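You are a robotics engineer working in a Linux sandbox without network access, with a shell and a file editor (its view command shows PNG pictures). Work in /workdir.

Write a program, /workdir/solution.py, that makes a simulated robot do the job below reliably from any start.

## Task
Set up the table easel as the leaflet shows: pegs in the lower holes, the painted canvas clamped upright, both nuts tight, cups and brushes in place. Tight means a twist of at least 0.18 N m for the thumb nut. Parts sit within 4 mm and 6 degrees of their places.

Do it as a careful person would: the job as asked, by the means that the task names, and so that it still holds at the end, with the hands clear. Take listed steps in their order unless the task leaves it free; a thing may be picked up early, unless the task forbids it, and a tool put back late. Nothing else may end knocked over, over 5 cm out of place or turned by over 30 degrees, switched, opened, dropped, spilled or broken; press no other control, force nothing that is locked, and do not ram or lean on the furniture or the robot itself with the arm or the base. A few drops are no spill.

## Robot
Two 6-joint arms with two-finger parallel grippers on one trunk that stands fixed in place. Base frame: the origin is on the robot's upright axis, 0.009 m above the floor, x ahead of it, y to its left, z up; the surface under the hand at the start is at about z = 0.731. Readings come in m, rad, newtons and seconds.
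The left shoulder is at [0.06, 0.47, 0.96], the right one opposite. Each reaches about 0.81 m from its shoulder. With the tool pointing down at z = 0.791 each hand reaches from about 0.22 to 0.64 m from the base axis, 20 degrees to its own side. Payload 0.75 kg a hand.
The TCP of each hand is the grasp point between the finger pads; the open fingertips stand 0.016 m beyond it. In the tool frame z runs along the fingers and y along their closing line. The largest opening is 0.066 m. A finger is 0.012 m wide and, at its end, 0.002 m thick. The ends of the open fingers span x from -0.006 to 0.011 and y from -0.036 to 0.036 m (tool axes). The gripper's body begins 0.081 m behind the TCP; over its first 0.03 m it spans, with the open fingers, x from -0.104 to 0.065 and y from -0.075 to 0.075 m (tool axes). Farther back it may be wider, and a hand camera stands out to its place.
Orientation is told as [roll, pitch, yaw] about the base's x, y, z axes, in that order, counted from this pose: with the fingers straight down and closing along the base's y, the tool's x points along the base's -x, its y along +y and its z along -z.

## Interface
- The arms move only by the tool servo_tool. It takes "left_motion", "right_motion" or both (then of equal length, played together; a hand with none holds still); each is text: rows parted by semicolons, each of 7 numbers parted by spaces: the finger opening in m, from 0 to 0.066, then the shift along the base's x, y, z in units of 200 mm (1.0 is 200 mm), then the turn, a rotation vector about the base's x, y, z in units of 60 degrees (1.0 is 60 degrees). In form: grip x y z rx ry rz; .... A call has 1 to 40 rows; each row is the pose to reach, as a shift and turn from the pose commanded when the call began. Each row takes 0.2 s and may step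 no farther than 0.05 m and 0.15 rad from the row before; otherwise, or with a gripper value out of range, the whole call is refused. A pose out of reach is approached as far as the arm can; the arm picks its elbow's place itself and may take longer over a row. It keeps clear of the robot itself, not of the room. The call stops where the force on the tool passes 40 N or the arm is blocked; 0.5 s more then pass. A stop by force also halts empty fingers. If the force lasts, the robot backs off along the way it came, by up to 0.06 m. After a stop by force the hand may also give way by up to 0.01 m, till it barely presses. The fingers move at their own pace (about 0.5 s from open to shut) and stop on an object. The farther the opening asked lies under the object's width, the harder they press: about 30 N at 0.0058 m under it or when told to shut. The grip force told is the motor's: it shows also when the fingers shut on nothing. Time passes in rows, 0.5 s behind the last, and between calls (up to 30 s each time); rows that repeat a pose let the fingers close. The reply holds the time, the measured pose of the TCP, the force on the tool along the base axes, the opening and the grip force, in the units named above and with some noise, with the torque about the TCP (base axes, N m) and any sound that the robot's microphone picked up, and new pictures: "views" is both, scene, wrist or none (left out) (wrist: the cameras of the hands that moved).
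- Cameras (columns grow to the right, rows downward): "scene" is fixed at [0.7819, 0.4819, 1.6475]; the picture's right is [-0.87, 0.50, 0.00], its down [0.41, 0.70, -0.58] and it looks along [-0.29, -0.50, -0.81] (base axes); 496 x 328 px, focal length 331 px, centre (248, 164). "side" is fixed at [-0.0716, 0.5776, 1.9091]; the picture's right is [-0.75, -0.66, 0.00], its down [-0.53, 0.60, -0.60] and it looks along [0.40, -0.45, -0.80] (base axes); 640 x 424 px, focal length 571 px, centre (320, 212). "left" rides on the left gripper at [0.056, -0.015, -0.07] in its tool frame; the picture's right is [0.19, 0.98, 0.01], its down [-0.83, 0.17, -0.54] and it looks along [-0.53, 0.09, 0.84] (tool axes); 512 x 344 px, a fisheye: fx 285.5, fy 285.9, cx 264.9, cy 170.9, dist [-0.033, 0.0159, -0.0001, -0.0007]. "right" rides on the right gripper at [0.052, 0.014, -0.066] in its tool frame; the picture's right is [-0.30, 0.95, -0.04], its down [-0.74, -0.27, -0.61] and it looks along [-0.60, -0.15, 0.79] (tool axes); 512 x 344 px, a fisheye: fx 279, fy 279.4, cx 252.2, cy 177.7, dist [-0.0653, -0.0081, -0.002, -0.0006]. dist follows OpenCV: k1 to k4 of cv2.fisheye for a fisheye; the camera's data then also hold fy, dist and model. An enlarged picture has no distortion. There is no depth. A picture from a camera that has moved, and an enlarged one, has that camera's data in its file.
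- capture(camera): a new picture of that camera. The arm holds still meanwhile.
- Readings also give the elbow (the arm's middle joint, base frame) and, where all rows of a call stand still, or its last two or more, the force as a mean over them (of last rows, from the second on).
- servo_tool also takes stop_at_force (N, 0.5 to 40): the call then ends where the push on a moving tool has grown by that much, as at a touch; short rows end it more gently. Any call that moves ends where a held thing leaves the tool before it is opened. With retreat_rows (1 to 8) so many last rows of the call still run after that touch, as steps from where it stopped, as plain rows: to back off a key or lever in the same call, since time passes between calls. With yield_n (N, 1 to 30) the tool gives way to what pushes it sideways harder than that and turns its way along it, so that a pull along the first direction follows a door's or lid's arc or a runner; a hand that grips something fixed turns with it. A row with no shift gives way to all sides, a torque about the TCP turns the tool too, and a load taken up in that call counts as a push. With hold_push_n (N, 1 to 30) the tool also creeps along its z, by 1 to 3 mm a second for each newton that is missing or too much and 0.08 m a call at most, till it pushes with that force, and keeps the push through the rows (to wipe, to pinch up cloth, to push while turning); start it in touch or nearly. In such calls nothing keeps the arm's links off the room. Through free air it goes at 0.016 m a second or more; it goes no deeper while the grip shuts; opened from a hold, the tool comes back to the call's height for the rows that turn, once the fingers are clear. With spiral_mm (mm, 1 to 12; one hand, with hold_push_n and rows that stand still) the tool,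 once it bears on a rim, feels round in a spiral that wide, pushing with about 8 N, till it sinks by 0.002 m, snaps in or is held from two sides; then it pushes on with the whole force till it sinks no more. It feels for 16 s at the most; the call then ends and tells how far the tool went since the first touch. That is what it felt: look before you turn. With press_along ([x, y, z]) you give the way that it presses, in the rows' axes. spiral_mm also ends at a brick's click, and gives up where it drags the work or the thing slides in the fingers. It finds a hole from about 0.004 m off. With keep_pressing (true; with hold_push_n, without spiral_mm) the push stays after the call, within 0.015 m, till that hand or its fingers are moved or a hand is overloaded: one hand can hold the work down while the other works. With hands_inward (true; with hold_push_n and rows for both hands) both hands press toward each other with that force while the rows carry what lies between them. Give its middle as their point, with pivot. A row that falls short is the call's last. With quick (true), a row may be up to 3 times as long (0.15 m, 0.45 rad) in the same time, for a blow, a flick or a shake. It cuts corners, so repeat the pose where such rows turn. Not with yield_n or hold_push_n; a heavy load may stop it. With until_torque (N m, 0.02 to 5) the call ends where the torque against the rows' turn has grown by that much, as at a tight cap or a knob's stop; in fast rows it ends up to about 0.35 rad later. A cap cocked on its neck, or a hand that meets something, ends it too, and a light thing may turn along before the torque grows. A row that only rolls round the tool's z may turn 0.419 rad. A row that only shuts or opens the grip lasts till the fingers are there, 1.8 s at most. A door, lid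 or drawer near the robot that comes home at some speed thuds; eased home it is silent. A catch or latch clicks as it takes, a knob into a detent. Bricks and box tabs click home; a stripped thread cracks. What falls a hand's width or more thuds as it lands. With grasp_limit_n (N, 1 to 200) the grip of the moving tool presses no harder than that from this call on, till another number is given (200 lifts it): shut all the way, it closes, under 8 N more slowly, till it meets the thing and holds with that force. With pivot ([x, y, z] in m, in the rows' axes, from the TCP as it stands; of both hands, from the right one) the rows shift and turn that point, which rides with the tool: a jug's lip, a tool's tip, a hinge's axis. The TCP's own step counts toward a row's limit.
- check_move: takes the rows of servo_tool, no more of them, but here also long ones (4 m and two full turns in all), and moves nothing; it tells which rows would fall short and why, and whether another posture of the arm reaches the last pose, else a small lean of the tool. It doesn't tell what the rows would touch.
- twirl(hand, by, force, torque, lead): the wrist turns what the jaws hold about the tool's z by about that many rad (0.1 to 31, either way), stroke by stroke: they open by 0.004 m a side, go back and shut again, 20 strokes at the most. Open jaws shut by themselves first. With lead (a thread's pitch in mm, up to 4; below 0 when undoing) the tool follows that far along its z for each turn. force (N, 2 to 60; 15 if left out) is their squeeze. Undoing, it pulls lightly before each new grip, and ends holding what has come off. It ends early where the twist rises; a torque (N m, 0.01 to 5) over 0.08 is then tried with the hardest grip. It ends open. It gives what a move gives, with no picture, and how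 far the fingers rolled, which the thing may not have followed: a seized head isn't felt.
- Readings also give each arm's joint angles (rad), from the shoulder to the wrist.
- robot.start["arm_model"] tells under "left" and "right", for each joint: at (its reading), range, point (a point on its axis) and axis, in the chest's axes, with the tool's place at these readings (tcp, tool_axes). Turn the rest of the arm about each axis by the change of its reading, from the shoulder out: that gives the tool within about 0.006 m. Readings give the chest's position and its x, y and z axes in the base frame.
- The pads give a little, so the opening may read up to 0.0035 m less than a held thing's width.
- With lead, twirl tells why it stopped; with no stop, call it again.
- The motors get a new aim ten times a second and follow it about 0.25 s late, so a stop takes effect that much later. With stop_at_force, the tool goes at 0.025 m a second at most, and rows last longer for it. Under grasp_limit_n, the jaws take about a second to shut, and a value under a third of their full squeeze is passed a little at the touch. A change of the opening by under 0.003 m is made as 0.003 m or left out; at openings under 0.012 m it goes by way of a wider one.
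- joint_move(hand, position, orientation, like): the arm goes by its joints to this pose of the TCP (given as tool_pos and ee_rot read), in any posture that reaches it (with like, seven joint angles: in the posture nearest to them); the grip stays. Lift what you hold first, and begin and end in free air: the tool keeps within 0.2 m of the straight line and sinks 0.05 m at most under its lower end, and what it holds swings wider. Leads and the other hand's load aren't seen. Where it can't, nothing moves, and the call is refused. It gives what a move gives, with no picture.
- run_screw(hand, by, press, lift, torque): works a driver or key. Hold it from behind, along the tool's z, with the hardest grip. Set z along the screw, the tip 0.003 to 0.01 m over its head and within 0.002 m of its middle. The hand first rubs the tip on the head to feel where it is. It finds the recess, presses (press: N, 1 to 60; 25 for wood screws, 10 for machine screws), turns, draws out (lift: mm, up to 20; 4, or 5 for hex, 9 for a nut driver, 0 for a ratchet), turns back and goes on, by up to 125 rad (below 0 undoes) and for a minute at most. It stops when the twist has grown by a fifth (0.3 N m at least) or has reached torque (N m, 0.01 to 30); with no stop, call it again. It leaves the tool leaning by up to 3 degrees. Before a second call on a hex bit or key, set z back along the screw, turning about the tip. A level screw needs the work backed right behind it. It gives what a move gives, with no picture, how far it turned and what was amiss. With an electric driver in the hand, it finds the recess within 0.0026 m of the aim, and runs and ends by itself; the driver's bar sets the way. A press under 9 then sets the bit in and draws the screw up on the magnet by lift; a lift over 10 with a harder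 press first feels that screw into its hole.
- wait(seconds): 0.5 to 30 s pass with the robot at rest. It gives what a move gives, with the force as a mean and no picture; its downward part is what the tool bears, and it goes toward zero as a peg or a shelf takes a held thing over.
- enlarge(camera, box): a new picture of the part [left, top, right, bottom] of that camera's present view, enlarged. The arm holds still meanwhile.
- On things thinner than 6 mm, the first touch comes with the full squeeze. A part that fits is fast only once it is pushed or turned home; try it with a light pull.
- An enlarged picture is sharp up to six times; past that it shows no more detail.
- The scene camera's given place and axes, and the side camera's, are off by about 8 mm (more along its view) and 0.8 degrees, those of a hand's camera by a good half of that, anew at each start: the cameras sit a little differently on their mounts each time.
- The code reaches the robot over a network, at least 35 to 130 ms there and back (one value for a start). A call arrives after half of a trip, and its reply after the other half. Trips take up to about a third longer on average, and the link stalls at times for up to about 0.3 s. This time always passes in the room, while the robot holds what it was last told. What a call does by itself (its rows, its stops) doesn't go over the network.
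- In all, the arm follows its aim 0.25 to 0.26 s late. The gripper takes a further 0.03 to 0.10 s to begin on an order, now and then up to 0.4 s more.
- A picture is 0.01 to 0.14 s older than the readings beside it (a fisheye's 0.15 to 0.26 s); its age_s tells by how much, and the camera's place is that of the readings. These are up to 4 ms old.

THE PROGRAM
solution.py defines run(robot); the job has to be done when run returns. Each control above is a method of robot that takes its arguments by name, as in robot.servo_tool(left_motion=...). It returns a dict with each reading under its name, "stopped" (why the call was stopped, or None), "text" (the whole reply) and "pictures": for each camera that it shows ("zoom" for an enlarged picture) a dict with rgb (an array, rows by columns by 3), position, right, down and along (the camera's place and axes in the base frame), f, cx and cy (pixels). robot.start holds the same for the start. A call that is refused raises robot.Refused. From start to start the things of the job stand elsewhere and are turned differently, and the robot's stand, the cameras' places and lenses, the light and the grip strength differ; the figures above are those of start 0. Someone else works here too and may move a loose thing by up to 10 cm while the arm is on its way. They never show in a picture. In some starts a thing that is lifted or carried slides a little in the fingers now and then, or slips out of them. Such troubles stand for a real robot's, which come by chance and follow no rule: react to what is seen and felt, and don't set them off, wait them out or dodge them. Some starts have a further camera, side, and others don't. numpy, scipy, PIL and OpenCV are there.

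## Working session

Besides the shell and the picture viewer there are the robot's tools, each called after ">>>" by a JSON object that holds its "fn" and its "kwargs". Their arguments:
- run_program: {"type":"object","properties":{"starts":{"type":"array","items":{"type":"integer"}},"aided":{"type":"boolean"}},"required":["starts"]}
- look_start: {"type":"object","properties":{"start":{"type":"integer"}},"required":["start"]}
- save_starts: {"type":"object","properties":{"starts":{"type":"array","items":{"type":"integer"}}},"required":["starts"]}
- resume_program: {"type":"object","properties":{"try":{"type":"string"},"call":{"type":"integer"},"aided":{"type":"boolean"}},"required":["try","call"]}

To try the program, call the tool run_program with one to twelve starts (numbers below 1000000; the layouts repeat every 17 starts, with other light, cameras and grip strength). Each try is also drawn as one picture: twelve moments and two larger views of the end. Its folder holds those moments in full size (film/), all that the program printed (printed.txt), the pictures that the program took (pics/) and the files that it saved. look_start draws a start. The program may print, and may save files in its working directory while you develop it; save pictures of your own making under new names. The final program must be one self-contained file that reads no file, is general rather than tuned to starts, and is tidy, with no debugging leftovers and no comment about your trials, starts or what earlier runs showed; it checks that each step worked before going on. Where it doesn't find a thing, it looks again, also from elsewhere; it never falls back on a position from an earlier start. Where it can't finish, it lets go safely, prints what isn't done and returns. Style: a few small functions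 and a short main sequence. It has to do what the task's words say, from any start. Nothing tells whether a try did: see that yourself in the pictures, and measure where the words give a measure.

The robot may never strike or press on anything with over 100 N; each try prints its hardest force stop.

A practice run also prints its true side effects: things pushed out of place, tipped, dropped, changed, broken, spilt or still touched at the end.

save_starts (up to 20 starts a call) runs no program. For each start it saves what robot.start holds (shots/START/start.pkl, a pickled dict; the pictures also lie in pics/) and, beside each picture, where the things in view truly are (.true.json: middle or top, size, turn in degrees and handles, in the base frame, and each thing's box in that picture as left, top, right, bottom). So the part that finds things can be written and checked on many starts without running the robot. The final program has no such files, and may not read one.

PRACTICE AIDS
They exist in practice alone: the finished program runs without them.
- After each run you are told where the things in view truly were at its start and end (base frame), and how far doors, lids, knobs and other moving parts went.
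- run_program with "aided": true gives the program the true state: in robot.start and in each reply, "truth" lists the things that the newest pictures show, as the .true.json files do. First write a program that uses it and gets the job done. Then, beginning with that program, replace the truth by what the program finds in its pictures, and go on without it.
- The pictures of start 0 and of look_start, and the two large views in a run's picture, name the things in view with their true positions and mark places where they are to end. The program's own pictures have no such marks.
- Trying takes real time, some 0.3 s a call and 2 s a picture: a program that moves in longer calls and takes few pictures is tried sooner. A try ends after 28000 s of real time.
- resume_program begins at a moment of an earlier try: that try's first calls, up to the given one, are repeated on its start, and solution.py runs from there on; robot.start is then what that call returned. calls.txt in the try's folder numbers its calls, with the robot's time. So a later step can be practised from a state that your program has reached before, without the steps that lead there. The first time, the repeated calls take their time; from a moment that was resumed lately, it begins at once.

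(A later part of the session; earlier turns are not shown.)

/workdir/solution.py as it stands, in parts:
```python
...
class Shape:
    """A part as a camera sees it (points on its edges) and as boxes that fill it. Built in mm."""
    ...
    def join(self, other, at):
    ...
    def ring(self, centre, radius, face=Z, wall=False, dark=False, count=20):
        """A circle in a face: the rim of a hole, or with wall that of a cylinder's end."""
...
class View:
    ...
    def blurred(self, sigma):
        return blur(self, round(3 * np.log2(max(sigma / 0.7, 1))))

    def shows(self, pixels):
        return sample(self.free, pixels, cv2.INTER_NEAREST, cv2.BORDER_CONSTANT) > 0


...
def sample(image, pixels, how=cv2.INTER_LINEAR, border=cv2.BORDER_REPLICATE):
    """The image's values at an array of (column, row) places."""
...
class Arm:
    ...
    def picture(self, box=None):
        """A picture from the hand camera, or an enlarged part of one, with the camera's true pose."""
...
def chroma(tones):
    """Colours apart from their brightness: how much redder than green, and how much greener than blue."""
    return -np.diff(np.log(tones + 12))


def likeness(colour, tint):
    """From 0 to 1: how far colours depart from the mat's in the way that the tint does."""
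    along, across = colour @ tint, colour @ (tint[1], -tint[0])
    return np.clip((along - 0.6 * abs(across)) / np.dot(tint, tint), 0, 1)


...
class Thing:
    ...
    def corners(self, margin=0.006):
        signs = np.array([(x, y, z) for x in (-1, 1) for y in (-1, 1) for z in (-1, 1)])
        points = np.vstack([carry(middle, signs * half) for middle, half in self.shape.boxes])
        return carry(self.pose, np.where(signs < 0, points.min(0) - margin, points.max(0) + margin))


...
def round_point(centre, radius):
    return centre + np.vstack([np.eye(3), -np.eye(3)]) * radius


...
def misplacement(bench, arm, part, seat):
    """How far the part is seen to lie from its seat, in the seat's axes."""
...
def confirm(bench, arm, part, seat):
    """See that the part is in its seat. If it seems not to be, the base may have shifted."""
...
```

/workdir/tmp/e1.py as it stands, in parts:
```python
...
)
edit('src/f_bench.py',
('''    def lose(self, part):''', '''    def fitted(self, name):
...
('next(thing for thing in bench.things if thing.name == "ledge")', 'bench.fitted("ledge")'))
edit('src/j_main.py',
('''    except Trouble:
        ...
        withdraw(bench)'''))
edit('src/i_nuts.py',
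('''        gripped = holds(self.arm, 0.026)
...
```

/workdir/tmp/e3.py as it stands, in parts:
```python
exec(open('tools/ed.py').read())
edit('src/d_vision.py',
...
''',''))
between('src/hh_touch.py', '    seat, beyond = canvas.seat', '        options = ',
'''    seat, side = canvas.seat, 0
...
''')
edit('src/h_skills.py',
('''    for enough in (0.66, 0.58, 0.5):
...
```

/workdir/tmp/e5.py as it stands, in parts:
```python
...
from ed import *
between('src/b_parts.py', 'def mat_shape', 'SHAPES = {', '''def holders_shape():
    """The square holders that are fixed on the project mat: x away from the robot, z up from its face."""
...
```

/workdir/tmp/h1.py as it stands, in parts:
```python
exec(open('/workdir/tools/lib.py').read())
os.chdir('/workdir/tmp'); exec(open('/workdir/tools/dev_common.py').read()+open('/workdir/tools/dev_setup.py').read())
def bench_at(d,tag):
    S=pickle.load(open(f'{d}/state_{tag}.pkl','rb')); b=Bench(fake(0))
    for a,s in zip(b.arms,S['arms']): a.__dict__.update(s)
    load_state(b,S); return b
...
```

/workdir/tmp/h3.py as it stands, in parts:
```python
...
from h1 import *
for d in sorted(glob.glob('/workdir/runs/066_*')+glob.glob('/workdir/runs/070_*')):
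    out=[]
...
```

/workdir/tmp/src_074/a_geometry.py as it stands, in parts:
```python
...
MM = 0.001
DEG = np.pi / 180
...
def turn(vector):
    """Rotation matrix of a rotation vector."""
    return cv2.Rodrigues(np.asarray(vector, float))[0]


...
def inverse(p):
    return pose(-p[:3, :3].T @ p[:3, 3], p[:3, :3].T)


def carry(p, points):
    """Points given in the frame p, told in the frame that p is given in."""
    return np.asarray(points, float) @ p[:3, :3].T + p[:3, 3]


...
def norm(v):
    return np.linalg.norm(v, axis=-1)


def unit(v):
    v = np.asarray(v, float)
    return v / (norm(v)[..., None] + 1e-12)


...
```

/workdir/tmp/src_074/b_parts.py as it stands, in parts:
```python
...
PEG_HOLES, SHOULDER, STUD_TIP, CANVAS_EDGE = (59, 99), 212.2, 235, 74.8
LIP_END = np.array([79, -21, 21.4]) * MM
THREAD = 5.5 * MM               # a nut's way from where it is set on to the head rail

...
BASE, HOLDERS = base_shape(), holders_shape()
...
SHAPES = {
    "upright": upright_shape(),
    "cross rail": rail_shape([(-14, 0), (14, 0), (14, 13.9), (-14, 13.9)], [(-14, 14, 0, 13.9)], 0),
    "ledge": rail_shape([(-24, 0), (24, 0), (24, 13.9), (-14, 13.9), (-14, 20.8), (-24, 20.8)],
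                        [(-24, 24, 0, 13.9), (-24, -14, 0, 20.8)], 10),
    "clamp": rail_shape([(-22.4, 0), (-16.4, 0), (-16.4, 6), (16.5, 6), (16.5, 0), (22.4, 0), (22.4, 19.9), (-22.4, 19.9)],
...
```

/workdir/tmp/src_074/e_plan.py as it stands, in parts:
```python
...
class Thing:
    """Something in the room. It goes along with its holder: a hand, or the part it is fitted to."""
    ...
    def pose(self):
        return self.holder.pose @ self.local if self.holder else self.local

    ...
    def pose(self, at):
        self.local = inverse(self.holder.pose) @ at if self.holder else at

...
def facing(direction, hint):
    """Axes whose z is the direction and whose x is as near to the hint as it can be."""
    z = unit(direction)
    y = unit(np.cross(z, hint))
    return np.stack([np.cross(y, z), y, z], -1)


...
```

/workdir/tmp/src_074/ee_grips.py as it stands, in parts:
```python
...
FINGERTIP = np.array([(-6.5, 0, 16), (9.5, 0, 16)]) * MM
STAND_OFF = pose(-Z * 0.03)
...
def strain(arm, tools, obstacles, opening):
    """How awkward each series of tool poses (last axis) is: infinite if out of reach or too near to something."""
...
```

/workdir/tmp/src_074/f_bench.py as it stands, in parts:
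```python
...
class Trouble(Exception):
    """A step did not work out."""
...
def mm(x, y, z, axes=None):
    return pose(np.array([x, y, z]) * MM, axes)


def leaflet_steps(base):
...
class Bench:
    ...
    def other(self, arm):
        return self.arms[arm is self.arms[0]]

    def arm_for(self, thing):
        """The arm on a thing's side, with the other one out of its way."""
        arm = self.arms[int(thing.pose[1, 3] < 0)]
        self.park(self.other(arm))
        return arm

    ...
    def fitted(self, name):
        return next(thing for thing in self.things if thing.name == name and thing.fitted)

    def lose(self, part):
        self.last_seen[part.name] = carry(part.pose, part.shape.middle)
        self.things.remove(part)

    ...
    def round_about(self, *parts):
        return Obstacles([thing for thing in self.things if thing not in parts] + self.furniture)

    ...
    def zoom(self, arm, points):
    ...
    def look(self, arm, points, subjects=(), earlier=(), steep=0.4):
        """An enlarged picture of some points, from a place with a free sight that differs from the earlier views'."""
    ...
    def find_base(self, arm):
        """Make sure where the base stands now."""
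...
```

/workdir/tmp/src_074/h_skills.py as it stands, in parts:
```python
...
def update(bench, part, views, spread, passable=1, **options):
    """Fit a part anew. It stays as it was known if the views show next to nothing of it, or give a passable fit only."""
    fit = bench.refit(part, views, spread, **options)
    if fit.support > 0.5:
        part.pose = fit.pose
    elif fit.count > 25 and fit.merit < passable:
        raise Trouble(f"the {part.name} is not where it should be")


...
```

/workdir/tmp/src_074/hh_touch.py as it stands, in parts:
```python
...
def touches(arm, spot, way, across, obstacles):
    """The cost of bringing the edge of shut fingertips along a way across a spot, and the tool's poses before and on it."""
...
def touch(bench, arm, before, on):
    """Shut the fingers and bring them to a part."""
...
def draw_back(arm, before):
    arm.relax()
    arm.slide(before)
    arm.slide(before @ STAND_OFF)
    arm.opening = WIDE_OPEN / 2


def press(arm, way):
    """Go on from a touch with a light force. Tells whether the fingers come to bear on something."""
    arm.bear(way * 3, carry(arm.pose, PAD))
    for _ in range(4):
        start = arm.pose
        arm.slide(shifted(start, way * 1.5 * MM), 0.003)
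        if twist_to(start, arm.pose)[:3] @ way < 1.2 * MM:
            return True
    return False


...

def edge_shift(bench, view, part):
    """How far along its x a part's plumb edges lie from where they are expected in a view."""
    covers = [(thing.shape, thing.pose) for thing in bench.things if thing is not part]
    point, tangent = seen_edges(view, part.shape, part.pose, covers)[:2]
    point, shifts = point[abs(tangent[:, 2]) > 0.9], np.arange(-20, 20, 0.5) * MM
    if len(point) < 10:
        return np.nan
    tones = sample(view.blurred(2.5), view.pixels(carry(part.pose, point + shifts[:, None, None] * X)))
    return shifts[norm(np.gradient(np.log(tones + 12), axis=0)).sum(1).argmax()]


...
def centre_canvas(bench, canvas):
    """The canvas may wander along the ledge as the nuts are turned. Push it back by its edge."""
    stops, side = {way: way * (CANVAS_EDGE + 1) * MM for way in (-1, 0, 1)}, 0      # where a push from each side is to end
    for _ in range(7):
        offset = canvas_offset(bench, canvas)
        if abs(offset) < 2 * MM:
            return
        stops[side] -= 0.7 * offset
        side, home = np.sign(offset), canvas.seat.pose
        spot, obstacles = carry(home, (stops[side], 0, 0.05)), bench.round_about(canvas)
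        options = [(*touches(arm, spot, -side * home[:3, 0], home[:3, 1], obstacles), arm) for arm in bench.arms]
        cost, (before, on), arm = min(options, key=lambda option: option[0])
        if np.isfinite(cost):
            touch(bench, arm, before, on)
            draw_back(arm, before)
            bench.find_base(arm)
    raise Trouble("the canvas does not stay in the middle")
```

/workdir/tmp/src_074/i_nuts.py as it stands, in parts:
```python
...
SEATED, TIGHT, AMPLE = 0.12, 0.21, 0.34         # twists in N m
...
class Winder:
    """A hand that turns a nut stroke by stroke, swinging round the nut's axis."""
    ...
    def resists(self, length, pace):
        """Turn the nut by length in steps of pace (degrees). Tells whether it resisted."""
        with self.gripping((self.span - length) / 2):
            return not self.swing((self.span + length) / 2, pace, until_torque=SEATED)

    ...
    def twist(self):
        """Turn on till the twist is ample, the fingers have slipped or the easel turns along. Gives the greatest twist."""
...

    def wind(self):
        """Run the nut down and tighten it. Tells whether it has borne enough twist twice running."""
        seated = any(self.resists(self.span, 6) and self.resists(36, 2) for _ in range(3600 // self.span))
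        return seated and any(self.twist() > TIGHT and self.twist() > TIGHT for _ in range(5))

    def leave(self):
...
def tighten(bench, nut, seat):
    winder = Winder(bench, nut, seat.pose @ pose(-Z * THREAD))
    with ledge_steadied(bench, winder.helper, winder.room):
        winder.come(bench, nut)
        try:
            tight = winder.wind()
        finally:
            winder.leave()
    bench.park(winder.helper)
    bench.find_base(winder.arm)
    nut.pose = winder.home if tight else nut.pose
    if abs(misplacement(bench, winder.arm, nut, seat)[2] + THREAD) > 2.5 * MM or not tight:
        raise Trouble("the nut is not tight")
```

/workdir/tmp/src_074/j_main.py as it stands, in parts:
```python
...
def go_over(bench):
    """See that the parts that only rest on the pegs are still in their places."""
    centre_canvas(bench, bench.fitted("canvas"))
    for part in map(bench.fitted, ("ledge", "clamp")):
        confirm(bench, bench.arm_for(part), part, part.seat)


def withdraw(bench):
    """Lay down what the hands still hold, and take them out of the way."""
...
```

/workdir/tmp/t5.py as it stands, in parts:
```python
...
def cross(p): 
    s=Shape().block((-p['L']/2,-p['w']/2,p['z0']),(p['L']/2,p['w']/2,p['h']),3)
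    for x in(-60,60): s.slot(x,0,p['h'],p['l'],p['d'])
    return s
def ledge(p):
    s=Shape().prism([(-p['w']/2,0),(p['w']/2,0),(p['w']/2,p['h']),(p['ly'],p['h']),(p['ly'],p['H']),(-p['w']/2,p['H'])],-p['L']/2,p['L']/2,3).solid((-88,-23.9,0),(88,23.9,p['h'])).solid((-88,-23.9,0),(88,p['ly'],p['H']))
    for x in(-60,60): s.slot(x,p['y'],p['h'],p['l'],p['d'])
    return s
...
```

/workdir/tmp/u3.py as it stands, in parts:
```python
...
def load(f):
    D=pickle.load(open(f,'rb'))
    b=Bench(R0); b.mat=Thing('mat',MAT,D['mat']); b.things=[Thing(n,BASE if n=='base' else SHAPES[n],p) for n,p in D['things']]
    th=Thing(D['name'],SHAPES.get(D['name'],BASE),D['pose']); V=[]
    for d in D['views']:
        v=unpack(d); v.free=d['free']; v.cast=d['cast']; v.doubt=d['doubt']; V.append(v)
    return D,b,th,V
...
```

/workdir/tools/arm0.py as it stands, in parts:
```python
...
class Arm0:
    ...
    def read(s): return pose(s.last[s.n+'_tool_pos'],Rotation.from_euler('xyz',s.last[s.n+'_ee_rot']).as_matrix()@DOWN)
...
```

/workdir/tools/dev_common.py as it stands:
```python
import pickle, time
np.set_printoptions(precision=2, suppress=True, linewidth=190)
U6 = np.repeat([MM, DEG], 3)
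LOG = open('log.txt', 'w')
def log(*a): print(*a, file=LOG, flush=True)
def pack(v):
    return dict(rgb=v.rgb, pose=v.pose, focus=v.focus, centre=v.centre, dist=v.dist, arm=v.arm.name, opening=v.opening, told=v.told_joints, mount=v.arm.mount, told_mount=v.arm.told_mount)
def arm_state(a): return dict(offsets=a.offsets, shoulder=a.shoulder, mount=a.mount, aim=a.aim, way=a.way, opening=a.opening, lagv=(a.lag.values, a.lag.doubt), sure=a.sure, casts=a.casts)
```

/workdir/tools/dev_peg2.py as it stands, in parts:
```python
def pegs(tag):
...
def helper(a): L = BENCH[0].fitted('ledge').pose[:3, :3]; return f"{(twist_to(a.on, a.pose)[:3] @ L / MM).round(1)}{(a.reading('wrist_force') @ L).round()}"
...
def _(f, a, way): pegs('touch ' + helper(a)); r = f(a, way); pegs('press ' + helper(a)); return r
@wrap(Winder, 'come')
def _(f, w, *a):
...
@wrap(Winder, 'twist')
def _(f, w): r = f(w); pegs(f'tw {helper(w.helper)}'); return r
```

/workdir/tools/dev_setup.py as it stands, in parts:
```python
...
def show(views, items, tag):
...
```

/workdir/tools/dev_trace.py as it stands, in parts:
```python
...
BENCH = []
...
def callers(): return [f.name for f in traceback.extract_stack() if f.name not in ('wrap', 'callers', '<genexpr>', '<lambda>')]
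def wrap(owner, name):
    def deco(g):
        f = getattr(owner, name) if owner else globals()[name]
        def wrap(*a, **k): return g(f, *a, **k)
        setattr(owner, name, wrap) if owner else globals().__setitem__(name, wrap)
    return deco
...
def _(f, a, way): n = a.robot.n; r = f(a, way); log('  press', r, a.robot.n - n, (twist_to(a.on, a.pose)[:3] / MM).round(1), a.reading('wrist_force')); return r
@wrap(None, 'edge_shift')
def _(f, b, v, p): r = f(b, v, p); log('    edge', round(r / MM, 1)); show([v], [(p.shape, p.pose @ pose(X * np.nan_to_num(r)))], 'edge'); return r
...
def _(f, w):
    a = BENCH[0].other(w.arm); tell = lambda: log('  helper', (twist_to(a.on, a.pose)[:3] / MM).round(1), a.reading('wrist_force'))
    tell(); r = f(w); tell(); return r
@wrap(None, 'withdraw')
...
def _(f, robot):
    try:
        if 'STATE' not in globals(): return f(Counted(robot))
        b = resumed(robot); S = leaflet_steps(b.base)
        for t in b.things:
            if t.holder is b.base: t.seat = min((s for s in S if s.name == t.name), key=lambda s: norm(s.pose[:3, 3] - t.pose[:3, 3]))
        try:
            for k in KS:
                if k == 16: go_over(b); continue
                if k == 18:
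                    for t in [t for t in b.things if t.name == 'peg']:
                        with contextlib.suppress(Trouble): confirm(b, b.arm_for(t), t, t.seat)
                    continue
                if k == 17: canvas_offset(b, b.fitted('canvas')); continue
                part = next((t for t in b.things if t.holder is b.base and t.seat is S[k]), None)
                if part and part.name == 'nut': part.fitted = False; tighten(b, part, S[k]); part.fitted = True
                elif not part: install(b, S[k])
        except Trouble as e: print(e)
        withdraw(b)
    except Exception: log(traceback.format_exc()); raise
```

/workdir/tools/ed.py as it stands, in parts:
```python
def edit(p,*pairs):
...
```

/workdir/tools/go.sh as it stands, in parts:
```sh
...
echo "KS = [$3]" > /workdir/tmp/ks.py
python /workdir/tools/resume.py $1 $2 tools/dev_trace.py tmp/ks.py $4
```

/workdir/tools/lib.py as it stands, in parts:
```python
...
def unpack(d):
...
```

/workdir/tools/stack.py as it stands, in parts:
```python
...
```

```bash
cd /workdir && sed -n 8,24p src/g_search.py; grep -n "FINGER_BEADS =" -A3 src/e_plan.py; cat > tmp/h4.py <<'E'
import sys; sys.path.insert(0,'/workdir/tmp')
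from h1 import *
def touches2(arm, spot, way, across, obstacles):
    slants = np.repeat(np.arange(-60, 61, 3) * DEG, 2); aside=unit(np.cross(way, across))
    axes = facing(np.cross(across,aside) + np.outer(np.tan(slants), aside), np.resize([across, -across], (len(slants), 3)))
    tools = np.array([pose(spot - turned @ FINGERTIP.mean(0), turned) for turned in axes])
    series = np.stack([pose(-way * 0.018) @ tools @ STAND_OFF, pose(-way * 0.018) @ tools, tools], 1)
    costs = strain(arm, series, obstacles, 0) + 0.3 * slants ** 2
    return costs.min(), slants[costs.argmin()]/DEG
for d in sorted(glob.glob('/workdir/runs/074_*')+glob.glob('/workdir/runs/070_*')):
    out=[]
    b=bench_at(d,'s11'); S=leaflet_steps(b.base)
    for k in (3,4):
        H=S[k].pose; peg=min((t for t in b.things if t.name=='peg'),key=lambda t:norm(t.pose[:3,3]-H[:3,3]))
        for pitch in (24,30,36):
            ac=H[:3,:3]@turn(-X*pitch*DEG)@Y
            c,s=min(touches2(a,carry(H,(0,-4*MM,.034))-ac*.008,-H[:3,2],ac,b.round_about(peg,b.fitted('ledge'))) for a in b.arms)
            out.append(f'{c:.1f}@{s:.0f}')
        out.append('|')
    for k in (9,10):
        b=bench_at(d,f'n{k}'); seat=leaflet_steps(b.base)[k]
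        nut=min((t for t in b.things if t.name=='nut'),key=lambda t:norm(t.pose[:3,3]-seat.pose[:3,3]))
        w=Winder(b,nut,seat.pose@pose(-Z*THREAD)); arm=b.other(w.arm); ledge=b.fitted('ledge')
        ob=b.round_about(ledge,b.fitted('canvas')); ob.spheres=w.room; L=ledge.pose[:3,:3]@turn(X*12*DEG); end=np.sign(carry(inverse(ledge.pose),arm.shoulder)[0])
        c,(be,on)=touches(arm,carry(ledge.pose,LIP_END*(end,1,1)),-L[:,2],L[:,1],ob)
        out.append((carry(inverse(ledge.pose),(on@arm.mount)[:3,3])/MM).round())
    print(d[-3:],int(d[-3:])%17,*out,flush=True)
E
python tmp/h4.py
```

```text
LOOSE = [0.005] * 3 + [0.05, 0.05, 0.15]


def colouring(views, shape, at):
    """From 0 to 1: whether the views show a shape's colour where it would be."""
    if shape.tint is None:
        return 1
    seen = []
    for view in views:
        pixels = view.pixels(carry(at, shape.spots))
        seen += list(likeness(chroma(sample(view.blurred(1), pixels[view.shows(pixels)])) - view.cast, shape.tint))
    return min(1.7 * sum(seen) / (len(seen) + 1), 1)


def lies(name):
    """The ways a part can rest on a level top, the usual one first."""
    rolls = {"upright": (0, 90), "canvas": (0, 90), "ledge": (0, 90, 190, 270), "clamp": (0, 90, 180, 270),
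53:FINGER_BEADS = beads(((-4, 1.5, 13.5, 2.8), (-16, 11, -28, 10)), ((7, 1.5, 13.5, 2.8), (16, 11, -28, 10)),
54-                     ((1.5, 1.5, 13.5, 2.8),) * 2, ((-16, 15, -42, 14), (18, 15, -42, 14)), ((-10, 16, -62, 15), (10, 16, -62, 15)))
55-
56-
120 1 0.2@-12 0.2@-12 0.2@-9 | 0.2@-3 0.2@3 0.2@3 | [-137.  -70.   51.] [-128.  -72.   62.]
121 2 0.5@-36 0.4@-30 0.2@-6 | 0.4@-36 0.4@-24 0.2@9 | [136. -88.  70.] [142. -86.  63.]
122 3 0.3@24 0.2@3 0.2@3 | 0.4@27 0.2@15 0.2@3 | [129. -86.  78.] [-134.  -87.   75.]
125 6 inf@-60 inf@-60 1.6@24 | inf@-60 inf@-60 inf@-60 | [128.   6.  95.] [-135.   10.   90.]
130 11 1.1@48 0.7@45 0.4@-9 | 0.6@-60 0.6@-57 0.2@0 | [129. -78.  72.] [-138.  -83.   75.]
131 12 inf@-60 inf@-60 inf@-60 | 0.5@-42 0.5@-39 0.4@-33 | [145.  12.  88.] [145.  12.  88.]
133 14 inf@-60 inf@-60 1.2@39 | 1.7@-60 1.2@-60 1.0@-60 | [137.  20. 103.] [137.  20. 103.]
134 15 0.4@-18 0.2@-6 0.2@12 | 0.2@0 0.2@9 0.2@12 | [135. -76.  70.] [-151.  -88.   70.]
135 16 0.4@-30 0.3@-12 0.2@-6 | 0.3@-21 0.2@6 0.2@9 | [138. -80.  75.] [-136.  -86.   72.]
136 0 0.3@12 0.2@12 0.2@12 | 0.2@3 0.2@6 0.2@6 | [128. -74.  80.] [-135.  -82.   78.]
140 4 0.4@-30 0.3@-21 0.2@-3 | 0.3@-18 0.2@-6 0.2@-3 | [134. -80.  84.] [137. -80.  81.]
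143 7 1.4@-45 1.8@45 0.9@-30 | 0.8@-60 0.7@-60 0.6@-18 | [135. -88.  80.] [-140.  -86.   78.]
145 9 0.6@-27 0.5@-24 0.3@-15 | 0.3@-21 0.3@-6 0.2@6 | [132. -83.  78.] [-137.  -82.   66.]
146 10 0.4@-30 0.3@-18 0.2@3 | 0.3@-27 0.2@-9 0.2@3 | [139. -81.  75.] [-128.  -70.   64.]
149 13 0.4@-33 0.3@-21 0.2@-3 | 0.4@-30 0.3@-12 0.2@-6 | [127. -85.  83.] [-139.  -85.   75.]
150 14 inf@-60 inf@-60 1.2@39 | 1.6@-60 1.1@-60 1.0@-60 | [130.  18.  83.] [130.  18.  83.]
```

```bash
cd /workdir && python - <<'E'
exec(open('tools/ed.py').read())
edit('src/b_parts.py',("LIP_END = np.array([79, -21, 21.4]) * MM\n","LIP_END, PEG_RIM = np.array([(79, -21, 21.4), (0, -5, 34)]) * MM\n"))
edit('src/hh_touch.py',
("""    slants = np.repeat(np.arange(-60, 61, 3) * DEG, 2)
    axes = facing(way + np.outer(np.tan(slants), np.cross(way, across)), np.resize([across, -across], (len(slants), 3)))
""","""    slants, aside = np.repeat(np.arange(-60, 61, 3) * DEG, 2), unit(np.cross(way, across))
    axes = facing(np.cross(across, aside) + np.outer(np.tan(slants), aside), np.resize([across, -across], (len(slants), 3)))
"""),
("""def press(arm, way):""",'''def nudge(bench, spot, way, across, obstacles):
    """Push along a way as far as a spot. Tells whether a hand could do that."""
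    options = [(*touches(arm, spot, way, across, obstacles), arm) for arm in bench.arms]
    cost, (before, on), arm = min(options, key=lambda option: option[0])
    if np.isfinite(cost):
        touch(bench, arm, before, on)
        draw_back(arm, before)
        bench.find_base(arm)
    return np.isfinite(cost)


def press(arm, way):'''),
("""        spot, obstacles = carry(home, (stops[side], 0, 0.05)), bench.round_about(canvas)
        options = [(*touches(arm, spot, -side * home[:3, 0], home[:3, 1], obstacles), arm) for arm in bench.arms]
        cost, (before, on), arm = min(options, key=lambda option: option[0])
        if np.isfinite(cost):
            touch(bench, arm, before, on)
            draw_back(arm, before)
            bench.find_base(arm)
""","""        nudge(bench, carry(home, (stops[side], 0, 0.05)), -side * home[:3, 0], home[:3, 1], bench.round_about(canvas))
"""),
("def edge_shift(",'''def before_peg(peg, radius):
    return carry(peg.seat.pose, round_point(PEG_RIM + Z * 6 * MM, radius))


def sticks_out(view, peg):
    """Whether a view shows the colour of a peg's head in front of its place under the ledge."""
    pixels = view.pixels(before_peg(peg, 1 * MM))
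    return np.median(likeness(chroma(sample(view.blurred(1), pixels)) - view.cast, peg.shape.tint) * view.shows(pixels)) > 0.6


def secure_peg(bench, peg):
    """Push a peg back in if it has worked out. Tells whether it is in."""
    for tries_left in (3, 2, 1, 0):
        out = sticks_out(bench.look(bench.arm_for(peg), before_peg(peg, 2 * MM), [peg]), peg)
        if not (out and tries_left):
            return not out
        home, obstacles = peg.seat.pose, bench.round_about(peg, bench.fitted("ledge"))
        for dip in (28, 38, 48):
            across = home[:3, :3] @ turn(-X * dip * DEG) @ Y
            if nudge(bench, carry(home, PEG_RIM) - across * 8 * MM, -home[:3, 2], across, obstacles):
                break


def edge_shift('''))
edit('src/f_bench.py',("""    def lose(self, part):""","""    def pegs(self):
        return [thing for thing in self.things if thing.name == "peg" and thing.fitted]

    def lose(self, part):"""))
edit('src/i_nuts.py',
('''    def wind(self):
        """Run the nut down and tighten it. Tells whether it has borne enough twist twice running."""
        seated = any(self.resists(self.span, 6) and self.resists(36, 2) for _ in range(3600 // self.span))
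        return seated and any(self.twist() > TIGHT and self.twist() > TIGHT for _ in range(5))
''','''    def wind(self, bench):
        """Run the nut down and tighten it, unless a peg works out. Tells whether it has borne enough twist twice running."""
        for stroke in range(3600 // self.span):
            if self.resists(self.span, 6) and self.resists(36, 2):
                return any(self.twist() > TIGHT and self.twist() > TIGHT for _ in range(5))
            if stroke % 4 == 3 and any(sticks_out(bench.zoom(self.helper, peg.corners(0)), peg) for peg in bench.pegs()):
                break
        return False
'''),
("winder.wind()","winder.wind(bench)"),
("""    nut.pose = winder.home if tight else nut.pose
    if abs(misplacement(bench, winder.arm, nut, seat)[2] + THREAD) > 2.5 * MM or not tight:
""","""    nut.pose = winder.home if tight else nut.pose
    height = misplacement(bench, winder.arm, nut, seat)[2] + THREAD
    for peg in bench.pegs():
        secure_peg(bench, peg)
    if abs(height) > 2.5 * MM or not tight:
"""))
edit('src/j_main.py',('''    """See that the parts that only rest on the pegs are still in their places."""
''','''    """See that the pegs, and the parts that only rest on them, are still in their places."""
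    secure = [secure_peg(bench, peg) for peg in bench.pegs()]
'''),("""        confirm(bench, bench.arm_for(part), part, part.seat)
""","""        confirm(bench, bench.arm_for(part), part, part.seat)
    if not all(secure):
        raise Trouble("a peg sticks out")
"""))
edit('tools/dev_trace.py',("""def _(f, w):
    a = BENCH[0].other(w.arm); tell""","""def _(f, w, b):
    a = BENCH[0].other(w.arm); tell"""),("tell(); r = f(w); tell()","tell(); r = f(w, b); tell()"),
("""                    for t in [t for t in b.things if t.name == 'peg']:
                        with contextlib.suppress(Trouble): confirm(b, b.arm_for(t), t, t.seat)
""","""                    for t in b.pegs(): secure_peg(b, t)
"""),
("@wrap(None, 'edge_shift')","""@wrap(None, 'sticks_out')
def _(f, v, p):
    r = f(v, p); px = v.pixels(carry(p.seat.pose, PEG_RIM + np.arange(-2, 15, 2)[:, None] * Z * MM)); who = callers()[-2]
    log('  PEG', who, 'OUT' if r else '', round(p.seat.local[0, 3] / MM), ''.join(str(int(x * 9.99)) for x in likeness(chroma(sample(v.blurred(1), px)) - v.cast, p.shape.tint) * v.shows(px)), (carry(inverse(p.seat.pose), v.pose[:3, 3]) / MM).round())
    if r or who != 'wind' or 'STATE' in globals(): show([v], [(p.shape, p.seat.pose), (Shape().ring((0, -5, 40), 1, Z), p.seat.pose)], 'peg_' + who)
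    return r
@wrap(None, 'edge_shift')"""))
edit('tools/dev_peg2.py',("@wrap(Winder, 'come')","""@wrap(None, 'secure_peg')
def _(f, *a): pegs('before'); return f(*a)
@wrap(None, 'draw_back')
def _(f, a, *k): pegs('on ' + helper(a)); show([a.picture()], [], 'pusher'); f(a, *k); pegs('off')
@wrap(Winder, 'come')"""))
E
tools/go.sh 074_start143 s10 "18" tools/dev_peg2.py; python -m pyflakes solution.py 2>/dev/null | head; python - <<'E'
import sys; sys.path.insert(0,'/workdir/tmp')
from h1 import *
b=bench_at('/workdir/runs/074_start143','s10')
for f in sorted(glob.glob('/workdir/runs/073_start133/fit*.pkl')):
    D=pickle.load(open(f,'rb'))
    for p in D['views']:
        v=unpack(p,b) if 'unpack' in globals() else None
        print(f[-10:],v is not None); break
    break
print([ (t.seat is not None) for t in b.pegs()])
E
grep -n "def pack" -A12 tools/dev_common.py tools/dev_setup.py | cut -c1-200 | head -30; grep -n "def show" -A12 tools/dev_common.py | cut -c1-200
```

```text
2647 lines
try 074_start143 call 959
tools/dev_common.py:6:def pack(v):
tools/dev_common.py-7-    return dict(rgb=v.rgb, pose=v.pose, focus=v.focus, centre=v.centre, dist=v.dist, arm=v.arm.name, opening=v.opening, told=v.told_joints, mount=v.arm.mount, told_mount=v.arm.to
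tools/dev_common.py-8-def arm_state(a): return dict(offsets=a.offsets, shoulder=a.shoulder, mount=a.mount, aim=a.aim, way=a.way, opening=a.opening, lagv=(a.lag.values, a.lag.doubt), sure=a.sure, castsTraceback (most recent call last):
  File "<stdin>", line 7, in <module>
TypeError: unpack() takes 1 positional argument but 2 were given
```

```bash
cd /workdir && python - <<'E'
import sys; sys.path.insert(0,'/workdir/tmp')
from h1 import *
def prof(v,H):
    px=v.pixels(carry(H,PEG_RIM+np.arange(-6,15,2)[:,None]*Z*MM)); return ''.join(str(int(x*9.99)) for x in likeness(chroma(sample(v.blurred(1),px))-v.cast,SHAPES['peg'].tint)*v.shows(px))
for d in ['/workdir/runs/073_start133']+sorted(glob.glob('/workdir/runs/074_*')):
    out=[]
    for f in sorted(glob.glob(d+'/fit*.pkl')):
        D=pickle.load(open(f,'rb'))
        if D['tag']!='misplacement' or D['name'] not in ('peg','ledge'): continue
        base=Thing('base',BASE,dict(D['things'])['base']); S=leaflet_steps(base)
        out.append(D['name'])
        for p in D['views']:
            v=unpack(p); v.cast=p['cast']; v.free=p['free']
            out+= [prof(v,S[k].pose) for k in (3,4) if D['name']=='ledge' or norm(S[k].pose[:3,3]-D['pose'][:3,3])<.02]
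    print(d[-3:],*[o for o in out if set(o)!={'0'}])
E
```

```text
133 peg 00000011111 peg 00036111122 peg 00000000010 00056212222 peg 00000000111 10001001111 peg 00000000111 00000011111 peg 00110111110 67870023333
135 peg 75000000000 54000000111 peg 77778710011 99960000000 peg 99660000000 77787000000 ledge 00000000111 ledge 77665200000 77765100000 00000001000 00010100010
136 peg 99993222220 99999300000 peg ledge 44443330011 00000012321 ledge 16999311112 15999411111 ledge 00023222222 00022222222
140 peg 79991000000 99999000000 peg 79990000000 90000000000 ledge 89997200000 99999500000 ledge 00020000000 00030000000
143 peg 68990000000 99990000000 peg 68990000000 99999900000 ledge ledge 00699721000 ledge 00000000122 00199510000 ledge 00088300000
145 peg 79996666664 99900000000 peg 89995555656 99990000000 ledge 11112222222 10003211112 22224566666 21124555566 ledge 21111123333 02222211000 22395667766 22395556666
146 peg 99994333333 99991111111 peg 99994333333 99999100000 ledge 21000001000 00000034443 00000034433 ledge 01899422333 02999322333 00000000021
149 peg 99771111111 99999700000 peg 99871110011 99899500000 ledge 32333224332 22334334334 33222110011 22222111111 ledge 33333333331 00000000331 22354111011 23353111001
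150 peg 78980000000 99960000000 peg 99990000000 99999900000 ledge 22222110000 11111100000 11111121111 00000021001 ledge 00221000000 12221000000 00000010000
```

```bash
cd /workdir && cat > tmp/h5.py <<'E'
import sys; sys.path.insert(0,'/workdir/tmp')
from h1 import *
def col(v,H,z,y=-5):
    px=v.pixels(carry(H,round_point(np.array([0,y,34+z])*MM,MM)))
    return np.median(chroma(sample(v.blurred(1),px))-v.cast,0) if v.shows(px).all() else np.full(2,np.nan)
for d in sorted(glob.glob('/workdir/runs/074_*')+glob.glob('/workdir/runs/070_*')+glob.glob('/workdir/runs/066_*')):
    P,B=[],[]
    for f in sorted(glob.glob(d+'/v*misplacement_peg.jpg')+glob.glob(d+'/v*misplacement_ledge.jpg')):
        try: D=pickle.load(open(d+'/fit'+os.path.basename(f)[1:4]+'.pkl','rb'))
        except Exception: continue
        base=Thing('base',BASE,dict(D['things'])['base']); S=leaflet_steps(base)
        for p in D['views']:
            v=unpack(p); v.cast=p['cast']; v.free=p['free']
            for k in (3,4):
                if D['name']=='peg' and norm(S[k].pose[:3,3]-D['pose'][:3,3])<.02: P.append(col(v,S[k].pose,-3,-2))
                B+=[col(v,S[k].pose,z) for z in (6,10)]
    P,B=np.array(P),np.array(B); P,B=P[np.isfinite(P[:,0])],B[np.isfinite(B[:,0])]
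    print(d[-3:],np.median(P,0).round(2),np.median(B,0).round(2),*[f'{(P@(1,-k)).min():.2f}>{(B@(1,-k)).max():.2f}' for k in (.6,1,1.5)])
E
python tmp/h5.py
```

```text
102 [0.63 0.29] [0.15 0.14] 0.39>0.14 0.14>0.11 -0.18>0.07
103 [ 0.88 -0.05] [0.14 0.19] 0.84>0.20 0.88>0.16 0.90>0.14
107 [ 0.94 -0.43] [0.16 0.1 ] 1.11>0.59 1.27>0.67 1.48>0.77
108 [ 0.81 -0.2 ] [0.18 0.23] 0.05>0.21 -0.06>0.22 -0.19>0.22
110 [0.79 0.06] [0.23 0.03] 0.71>0.29 0.72>0.27 0.68>0.24
114 [ 0.7  -0.38] [ 0.08 -0.01] 0.07>0.40 -0.02>0.45 -0.13>0.50
116 [0.87 0.32] [0.03 0.11] 0.67>0.00 0.52>0.01 0.33>0.02
118 [0.72 0.22] [0.21 0.17] 0.57>0.17 0.44>0.12 0.28>0.09
120 [ 0.74 -0.22] [0.18 0.2 ] 0.83>0.12 0.92>0.04 1.03>0.07
121 [ 0.85 -0.18] [0.06 0.14] 0.86>0.09 0.95>0.04 1.06>0.04
122 [ 0.93 -0.15] [0.15 0.13] 0.97>0.20 1.04>0.23 1.09>0.28
125 [ 0.81 -0.38] [0.01 0.11] 0.09>0.30 -0.04>0.33 -0.20>0.36
130 [ 0.93 -0.26] [0.14 0.2 ] 0.97>0.28 1.08>0.20 1.22>0.19
131 [ 0.82 -0.13] [ 0.13 -0.03] 0.25>0.23 0.21>0.23 0.16>0.28
133 [0.8  0.59] [0.11 0.08] 0.39>0.41 0.11>0.14 -0.27>0.15
134 [0.71 0.15] [0.15 0.07] 0.60>0.20 0.53>0.21 0.40>0.21
135 [0.76 0.59] [0.16 0.41] 0.37>0.09 0.10>0.05 -0.32>0.03
136 [0.82 0.22] [0.17 0.19] 0.69>0.23 0.55>0.24 0.37>0.26
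140 [ 0.59 -0.02] [0.17 0.29] 0.60>0.13 0.61>0.08 0.54>0.12
143 [ 0.76 -0.4 ] [0.12 0.21] 0.94>0.10 1.10>0.06 1.29>0.10
145 [ 0.99 -0.52] [0.27 0.01] 1.21>0.38 1.42>0.38 1.68>0.38
146 [ 0.79 -0.13] [0.18 0.11] 0.83>0.21 0.88>0.17 0.95>0.12
149 [0.61 0.17] [0.18 0.18] 0.49>0.24 0.40>0.22 0.26>0.19
150 [ 0.72 -0.19] [0.07 0.1 ] 0.76>0.15 0.86>0.12 0.97>0.18
```

```bash
cd /workdir && cat > tmp/h6.py <<'E'
import sys; sys.path.insert(0,'/workdir/tmp')
from h1 import *
def colours(view, points):
    pixels = view.pixels(points)
    return chroma(sample(view.blurred(1), pixels[view.shows(pixels)])) - view.cast
def col(v,H,z,y=-5):
    c=colours(v,carry(H,round_point(np.array([0,y,34+z])*MM,MM)))
    return np.median(c,0) if len(c)==6 else np.full(2,np.nan)
for d in sorted(glob.glob('/workdir/runs/074_*')+glob.glob('/workdir/runs/070_*')+glob.glob('/workdir/runs/066_*')):
    P,B,T=[],[],[]
    for f in sorted(glob.glob(d+'/v*misplacement_peg.jpg')+glob.glob(d+'/v*misplacement_ledge.jpg')):
        try: D=pickle.load(open(d+'/fit'+os.path.basename(f)[1:4]+'.pkl','rb'))
        except Exception: continue
        base=Thing('base',BASE,dict(D['things'])['base']); S=leaflet_steps(base); C=[]
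        for p in D['views']:
            v=unpack(p); v.cast=p['cast']; v.free=p['free']
            if D['name']=='peg': C+=list(colours(v,carry(D['result'],SHAPES['peg'].spots)))
            for k in (3,4):
                if D['name']=='peg' and norm(S[k].pose[:3,3]-D['pose'][:3,3])<.02: P.append(col(v,S[k].pose,-3,-2))
                B+=[col(v,S[k].pose,z) for z in (6,10)]
        if C: T.append(np.median(C,0))
    P,B=np.array(P),np.array(B); P,B=P[np.isfinite(P[:,0])],B[np.isfinite(B[:,0])]
    print(d[-3:],*[f"{t.round(2)} {''.join(str(int(x*9.99)) for x in likeness(P,t))}>{likeness(B,t).max():.2f}" for t in T[:2]])
E
python tmp/h6.py
```

```text
102 [0.62 0.35] 899>0.41 [0.58 0.22] 999>0.40
103 [ 0.83 -0.09] 9999>0.21 [ 0.81 -0.06] 9999>0.22
107 [ 0.9  -0.42] 9999>0.51 [ 0.84 -0.42] 9999>0.53
108 [ 0.68 -0.2 ] 9990>0.24 [0.35 0.05] 9993>0.47
110 [0.76 0.01] 9989>0.39 [ 0.73 -0.01] 9999>0.40
114 [ 0.73 -0.37] 990>0.39 [ 0.39 -0.1 ] 990>0.87
116 [0.81 0.22] 9999>0.07 [0.83 0.29] 8999>0.12
118 [0.65 0.12] 9999>0.35 [0.68 0.17] 9989>0.36
120 [ 0.74 -0.23] 9999>0.02 [ 0.71 -0.23] 9999>0.02
121 [ 0.75 -0.19] 99>0.04 [ 0.79 -0.2 ] 89>0.04
122 [ 0.86 -0.2 ] 9999>0.17 [ 0.85 -0.14] 9999>0.17
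125 [ 0.74 -0.39] 9990>0.27 [ 0.41 -0.02] 9991>0.54
130 [ 0.93 -0.27] 8989>0.15 [ 0.96 -0.26] 8989>0.16
131 [ 0.87 -0.14] 9982>0.21 [ 0.49 -0.  ] 9995>0.48
133 [0.76 0.39] 9999>1.00 [0.77 0.44] 9999>1.00
134 [0.67 0.08] 9989>0.30 [0.68 0.1 ] 9989>0.29
135 [0.77 0.57] 989679>0.37 [0.81 0.44] 989789>0.29
136 [0.74 0.08] 99>0.25 [ 0.68 -0.  ] 99>0.26
140 [ 0.62 -0.01] 899>0.20 [ 0.6  -0.01] 999>0.21
143 [ 0.69 -0.39] 9999>0.02 [ 0.72 -0.4 ] 9999>0.02
145 [ 0.97 -0.51] 9999>0.21 [ 0.95 -0.51] 9999>0.21
146 [ 0.78 -0.15] 9999>0.20 [ 0.73 -0.16] 9999>0.20
149 [0.59 0.14] 9989>0.48 [0.58 0.12] 9999>0.48
150 [ 0.66 -0.23] 9999>0.12 [ 0.65 -0.2 ] 9999>0.14
```

```bash
cd /workdir && grep -n "class Thing" -A14 src/e_plan.py; grep -n "failures" tools/*.py | cut -c1-260
```

```text
5:class Thing:
6-    """Something in the room. It goes along with its holder: a hand, or the part it is fitted to."""
7-
8-    def __init__(self, name, shape, at):
9-        self.name, self.shape, self.holder, self.local = name, shape, None, at
10-        self.seat, self.fitted, self.tumbled, self.failures = None, False, False, 0
11-
12-    @property
13-    def pose(self):
14-        return self.holder.pose @ self.local if self.holder else self.local
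15-
16-    @pose.setter
17-    def pose(self, at):
18-        self.local = inverse(self.holder.pose) @ at if self.holder else at
19-
```

```bash
cd /workdir && python - <<'E'
exec(open('tools/ed.py').read())
edit('src/e_plan.py',("None, False, False, 0\n","None, False, False, 0\n        self.colours = [shape.tint]         # as last seen in its seat\n"))
edit('src/g_search.py',('''def colouring(views, shape, at):
    """From 0 to 1: whether the views show a shape's colour where it would be."""
    if shape.tint is None:
        return 1
    seen = []
    for view in views:
        pixels = view.pixels(carry(at, shape.spots))
        seen += list(likeness(chroma(sample(view.blurred(1), pixels[view.shows(pixels)])) - view.cast, shape.tint))
''','''def colours_at(views, points):
    """How the colours that the views show at these points depart from the mat's."""
    places = [(view, view.pixels(points)) for view in views]
    return np.vstack([chroma(sample(view.blurred(1), pixels[view.shows(pixels)])) - view.cast for view, pixels in places])


def colouring(views, shape, at):
    """From 0 to 1: whether the views show a shape's colour where it would be."""
    if shape.tint is None:
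        return 1
    seen = likeness(colours_at(views, carry(at, shape.spots)), shape.tint)
'''))
edit('src/h_skills.py',("""            part.pose = fit.pose
            return carry(inverse(seat.pose)""","""            part.pose, part.colours = fit.pose, colours_at(views, carry(fit.pose, part.shape.spots))
            return carry(inverse(seat.pose)"""))
edit('src/hh_touch.py',("""    pixels = view.pixels(before_peg(peg, 1 * MM))
    return np.median(likeness(chroma(sample(view.blurred(1), pixels)) - view.cast, peg.shape.tint) * view.shows(pixels)) > 0.6
""","""    tint = sorted([*peg.colours, peg.shape.tint], key=tuple)[len(peg.colours) * 3 // 4]
    return (likeness(colours_at([view], before_peg(peg, 1 * MM)), tint) > 0.62).sum() > 3
"""))
edit('tools/dev_trace.py',("v.cast, p.shape.tint) * v.shows(px))","v.cast, sorted([*p.colours, p.shape.tint], key=tuple)[len(p.colours) * 3 // 4]) * v.shows(px))"))
E
grep -n "spots" src/a_geometry.py; grep -n "def shows" -A5 src/a_geometry.py
cat >> tools/dev_peg2.py <<'E'
@wrap(Bench, 'pegs')
def _(f, b):
    for p in f(b): p.colours = [(.72, -.4)] * 9
    return f(b)
E
tools/go.sh 074_start143 s10 "18" tools/dev_peg2.py; python - <<'E'
import sys; sys.path.insert(0,'/workdir/tmp')
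from h1 import *
for f in sorted(glob.glob('/workdir/runs/074_start146/v*misplacement*.jpg')):
    D=pickle.load(open(os.path.dirname(f)+'/fit'+os.path.basename(f)[1:4]+'.pkl','rb')); V=[]
    for p in D['views']:
        v=unpack(p); v.cast=p['cast']; v.free=p['free']; V.append(v)
    sh=SHAPES[D['name']]; c=colours_at(V,carry(D['result'],sh.spots)); print(D['name'],c.shape,round(colouring(V,sh,D['result']),2),end='; ')
    if D['name']=='peg':
        t=Thing('peg',sh,D['result']); t.seat=t; t.colours=c; print([sticks_out(v,t) for v in V]); t.pose=t.pose@mm(0,0,-8); print([sticks_out(v,t) for v in V]); t.pose=t.pose@mm(0,900,-8); print([sticks_out(v,t) for v in V])
E
```

```text
100:        self.spots = np.zeros((0, 3))   # where it has a telling colour
131:        self.spots, self.tint = carry(at, other.spots), other.tint
136:        self.spots = np.array([(*np.multiply(radii, (np.cos(a), np.sin(a))), z) for a in angles for z in heights]) * MM
243:    def shows(self, pixels):
244-        return sample(self.free, pixels, cv2.INTER_NEAREST, cv2.BORDER_CONSTANT) > 0
245-
246-
247-@functools.lru_cache(24)
248-def blur(view, grade):
2655 lines
try 074_start143 call 959
upright (0, 2) 1; upright (0, 2) 1; cross rail (0, 2) 1; peg (24, 2) 1; [np.False_, np.False_]
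[np.True_, np.True_]
[np.False_, np.False_]
peg (24, 2) 1; [np.False_, np.False_]
[np.True_, np.True_]
[np.False_, np.False_]
ledge (0, 2) 1; canvas (8, 2) 1; clamp (0, 2) 1; head rail (0, 2) 1; nut (12, 2) 1; nut (12, 2) 1; nut (12, 2) 1; nut (12, 2) 0.78; cup (12, 2) 1; cup (12, 2) 1; yellow brush (48, 2) 0.92; green brush (48, 2) 1; blue brush (60, 2) 1; ledge (0, 2) 1; clamp (0, 2) 1; 
```

>>> {"fn": "resume_program", "kwargs": {"try": "074_start143", "call": 959, "aided": true}}

```text
start 143: the program ran to its end; ended at 1885 s after 76 calls; force stops 0; side effects: none; picture: runs/076_start143/film.png
truly, at the start (base frame, m): easel base middle [0.373, -0.008, 0.771], turned -87.0 degrees; easel upright middle [0.572, 0.103, 0.858], turned 88.0 degrees; rest peg middle [0.594, -0.341, 0.757], turned -36.0 degrees; easel upright middle [0.567, -0.037, 0.858], turned 88.0 degrees; rest peg middle [0.334, -0.288, 0.757], turned -79.0 degrees; cross rail middle [0.31, 0.292, 0.747], turned 86.0 degrees; picture ledge middle [0.402, 0.28, 0.751], turned 83.0 degrees; top clamp middle [0.485, 0.258, 0.75], turned 93.0 degrees; head rail middle [0.575, 0.266, 0.746], turned 101.0 degrees; painted canvas middle [0.568, -0.272, 0.79], turned 88.0 degrees; dipper cup middle [0.262, -0.061, 0.757], turned -17.0 degrees; dipper cup middle [0.422, -0.391, 0.759], turned -89.0 degrees; blue stencil brush middle [0.453, -0.247, 0.801], turned -156.0 degrees; green stencil brush middle [0.47, -0.204, 0.796], turned 160.0 degrees; yellow stencil brush middle [0.465, -0.333, 0.791], turned 52.0 degrees; thumb nut middle [0.259, -0.396, 0.742], turned -125.0 degrees
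truly, at the end (base frame, m): easel base middle [0.373, -0.008, 0.771], turned -87.0 degrees; easel upright middle [0.386, 0.053, 0.881], turned 93.0 degrees; rest peg middle [0.362, -0.066, 0.821], turned -81.0 degrees; easel upright middle [0.393, -0.066, 0.881], turned 93.0 degrees; cross rail middle [0.376, -0.008, 0.806], turned 93.0 degrees; picture ledge middle [0.371, -0.007, 0.839], turned -87.0 degrees; top clamp middle [0.395, -0.006, 0.943], turned -87.0 degrees; head rail middle [0.409, -0.004, 0.979], turned 93.0 degrees; painted canvas middle [0.376, -0.009, 0.892], turned -87.0 degrees; dipper cup middle [0.26, -0.061, 0.757], turned -15.0 degrees; dipper cup middle [0.422, -0.391, 0.759], turned -89.0 degrees; blue stencil brush middle [0.453, -0.247, 0.801], turned -156.0 degrees; green stencil brush middle [0.47, -0.203, 0.796], turned 160.0 degrees; yellow stencil brush middle [0.465, -0.333, 0.791], turned 52.0 degrees; thumb nut middle [0.258, -0.396, 0.742], turned -125.0 degrees; thumb nut middle [0.407, 0.055, 0.993], turned -49.0 degrees
fitted 10 [1035 t1885 cpu5] MB 217
```

```bash
cd /workdir; cut -c1-330 runs/076_start143/log.txt | grep -v register; K=0.9 python tools/stack.py 1420 runs/076_start143/v*.jpg
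```

```text
PEGS before peg [58.3,-18.5,53.5]/102 led [-0.1,-9.7,73.4]/6 can [1.1,-15.2,127.2]/13 [966 t1801 cpu1]
  PEG secure_peg  -60 090000000 [ 19. 149. 158.]
PEGS before peg [-60.3,-9.0,58.3]/84 peg [58.3,-18.5,53.5]/102 led [-0.1,-9.7,73.4]/6 can [1.1,-15.2,127.2]/13 [970 t1808 cpu2]
  PEG secure_peg OUT 60 000089990 [103. 126. 128.]
  touch right [-0.47 -0.76  0.44] [-7.7  3.7 -1.9] [-4.  -1.6  2.2] [982 t1829 cpu2]
PEGS on [-4.2 -7.1 -3.2][ 1. -4.  1.] peg [-60.3,-9.0,58.3]/84 peg [58.4,-17.5,53.7]/103 led [-0.1,-9.9,74.3]/6 can [1.2,-14.2,127.4]/13 [986 t1829 cpu2]
PEGS off peg [-60.3,-9.0,58.3]/84 peg [58.3,-18.5,53.5]/101 led [-0.1,-9.9,74.3]/7 can [1.1,-15.2,127.2]/13 [992 t1834 cpu3]
    3 find_base base moved [ 0.4  0.7 -0.  -0.  -0.  -0.1] sup 0.87 574 0.84
  PEG secure_peg OUT 60 889976689 [136.  51. 161.]
  touch right [-0.47 -0.76  0.44] [-8.2  4.  -0.9] [-5.  -2.8  2.4] [1003 t1848 cpu3]
PEGS on [-4.4 -7.7 -2.3][ 3. -5.  1.] peg [-60.3,-9.0,58.3]/84 peg [57.4,-17.5,53.7]/102 led [-1.1,-9.9,74.4]/6 can [1.2,-14.2,127.4]/13 [1004 t1848 cpu3]
PEGS off peg [-60.3,-9.0,58.3]/84 peg [57.3,-18.6,54.5]/101 led [-1.1,-9.9,74.4]/7 can [1.2,-14.2,127.4]/13 [1010 t1852 cpu3]
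    5 find_base base moved [ 1.2  0.3 -0.  -0.  -0.  -0.1] sup 0.91 473 0.93
  PEG secure_peg OUT 60 008999999 [126.  76. 143.]
  touch right [-0.47 -0.76  0.44] [-9.2  3.9 -1. ] [-4.9 -2.4  2.4] [1021 t1867 cpu4]
PEGS on [-4.4 -8.7 -2.5][ 2. -5.  1.] peg [-60.3,-9.0,58.3]/84 peg [57.4,-17.5,53.7]/101 led [-1.1,-9.9,74.4]/6 can [1.2,-14.2,127.4]/13 [1022 t1867 cpu4]
PEGS off peg [-60.2,-8.0,58.4]/84 peg [57.3,-18.6,54.5]/101 led [-1.1,-9.9,74.4]/6 can [1.2,-14.2,127.4]/13 [1028 t1871 cpu4]
    7 find_base base moved [-1.4  0.3  0.   0.   0.   0.1] sup 0.83 432 0.8
  PEG secure_peg OUT 60 000788890 [129.  66. 103.]
STATE end call 1034 time 1880.0
```

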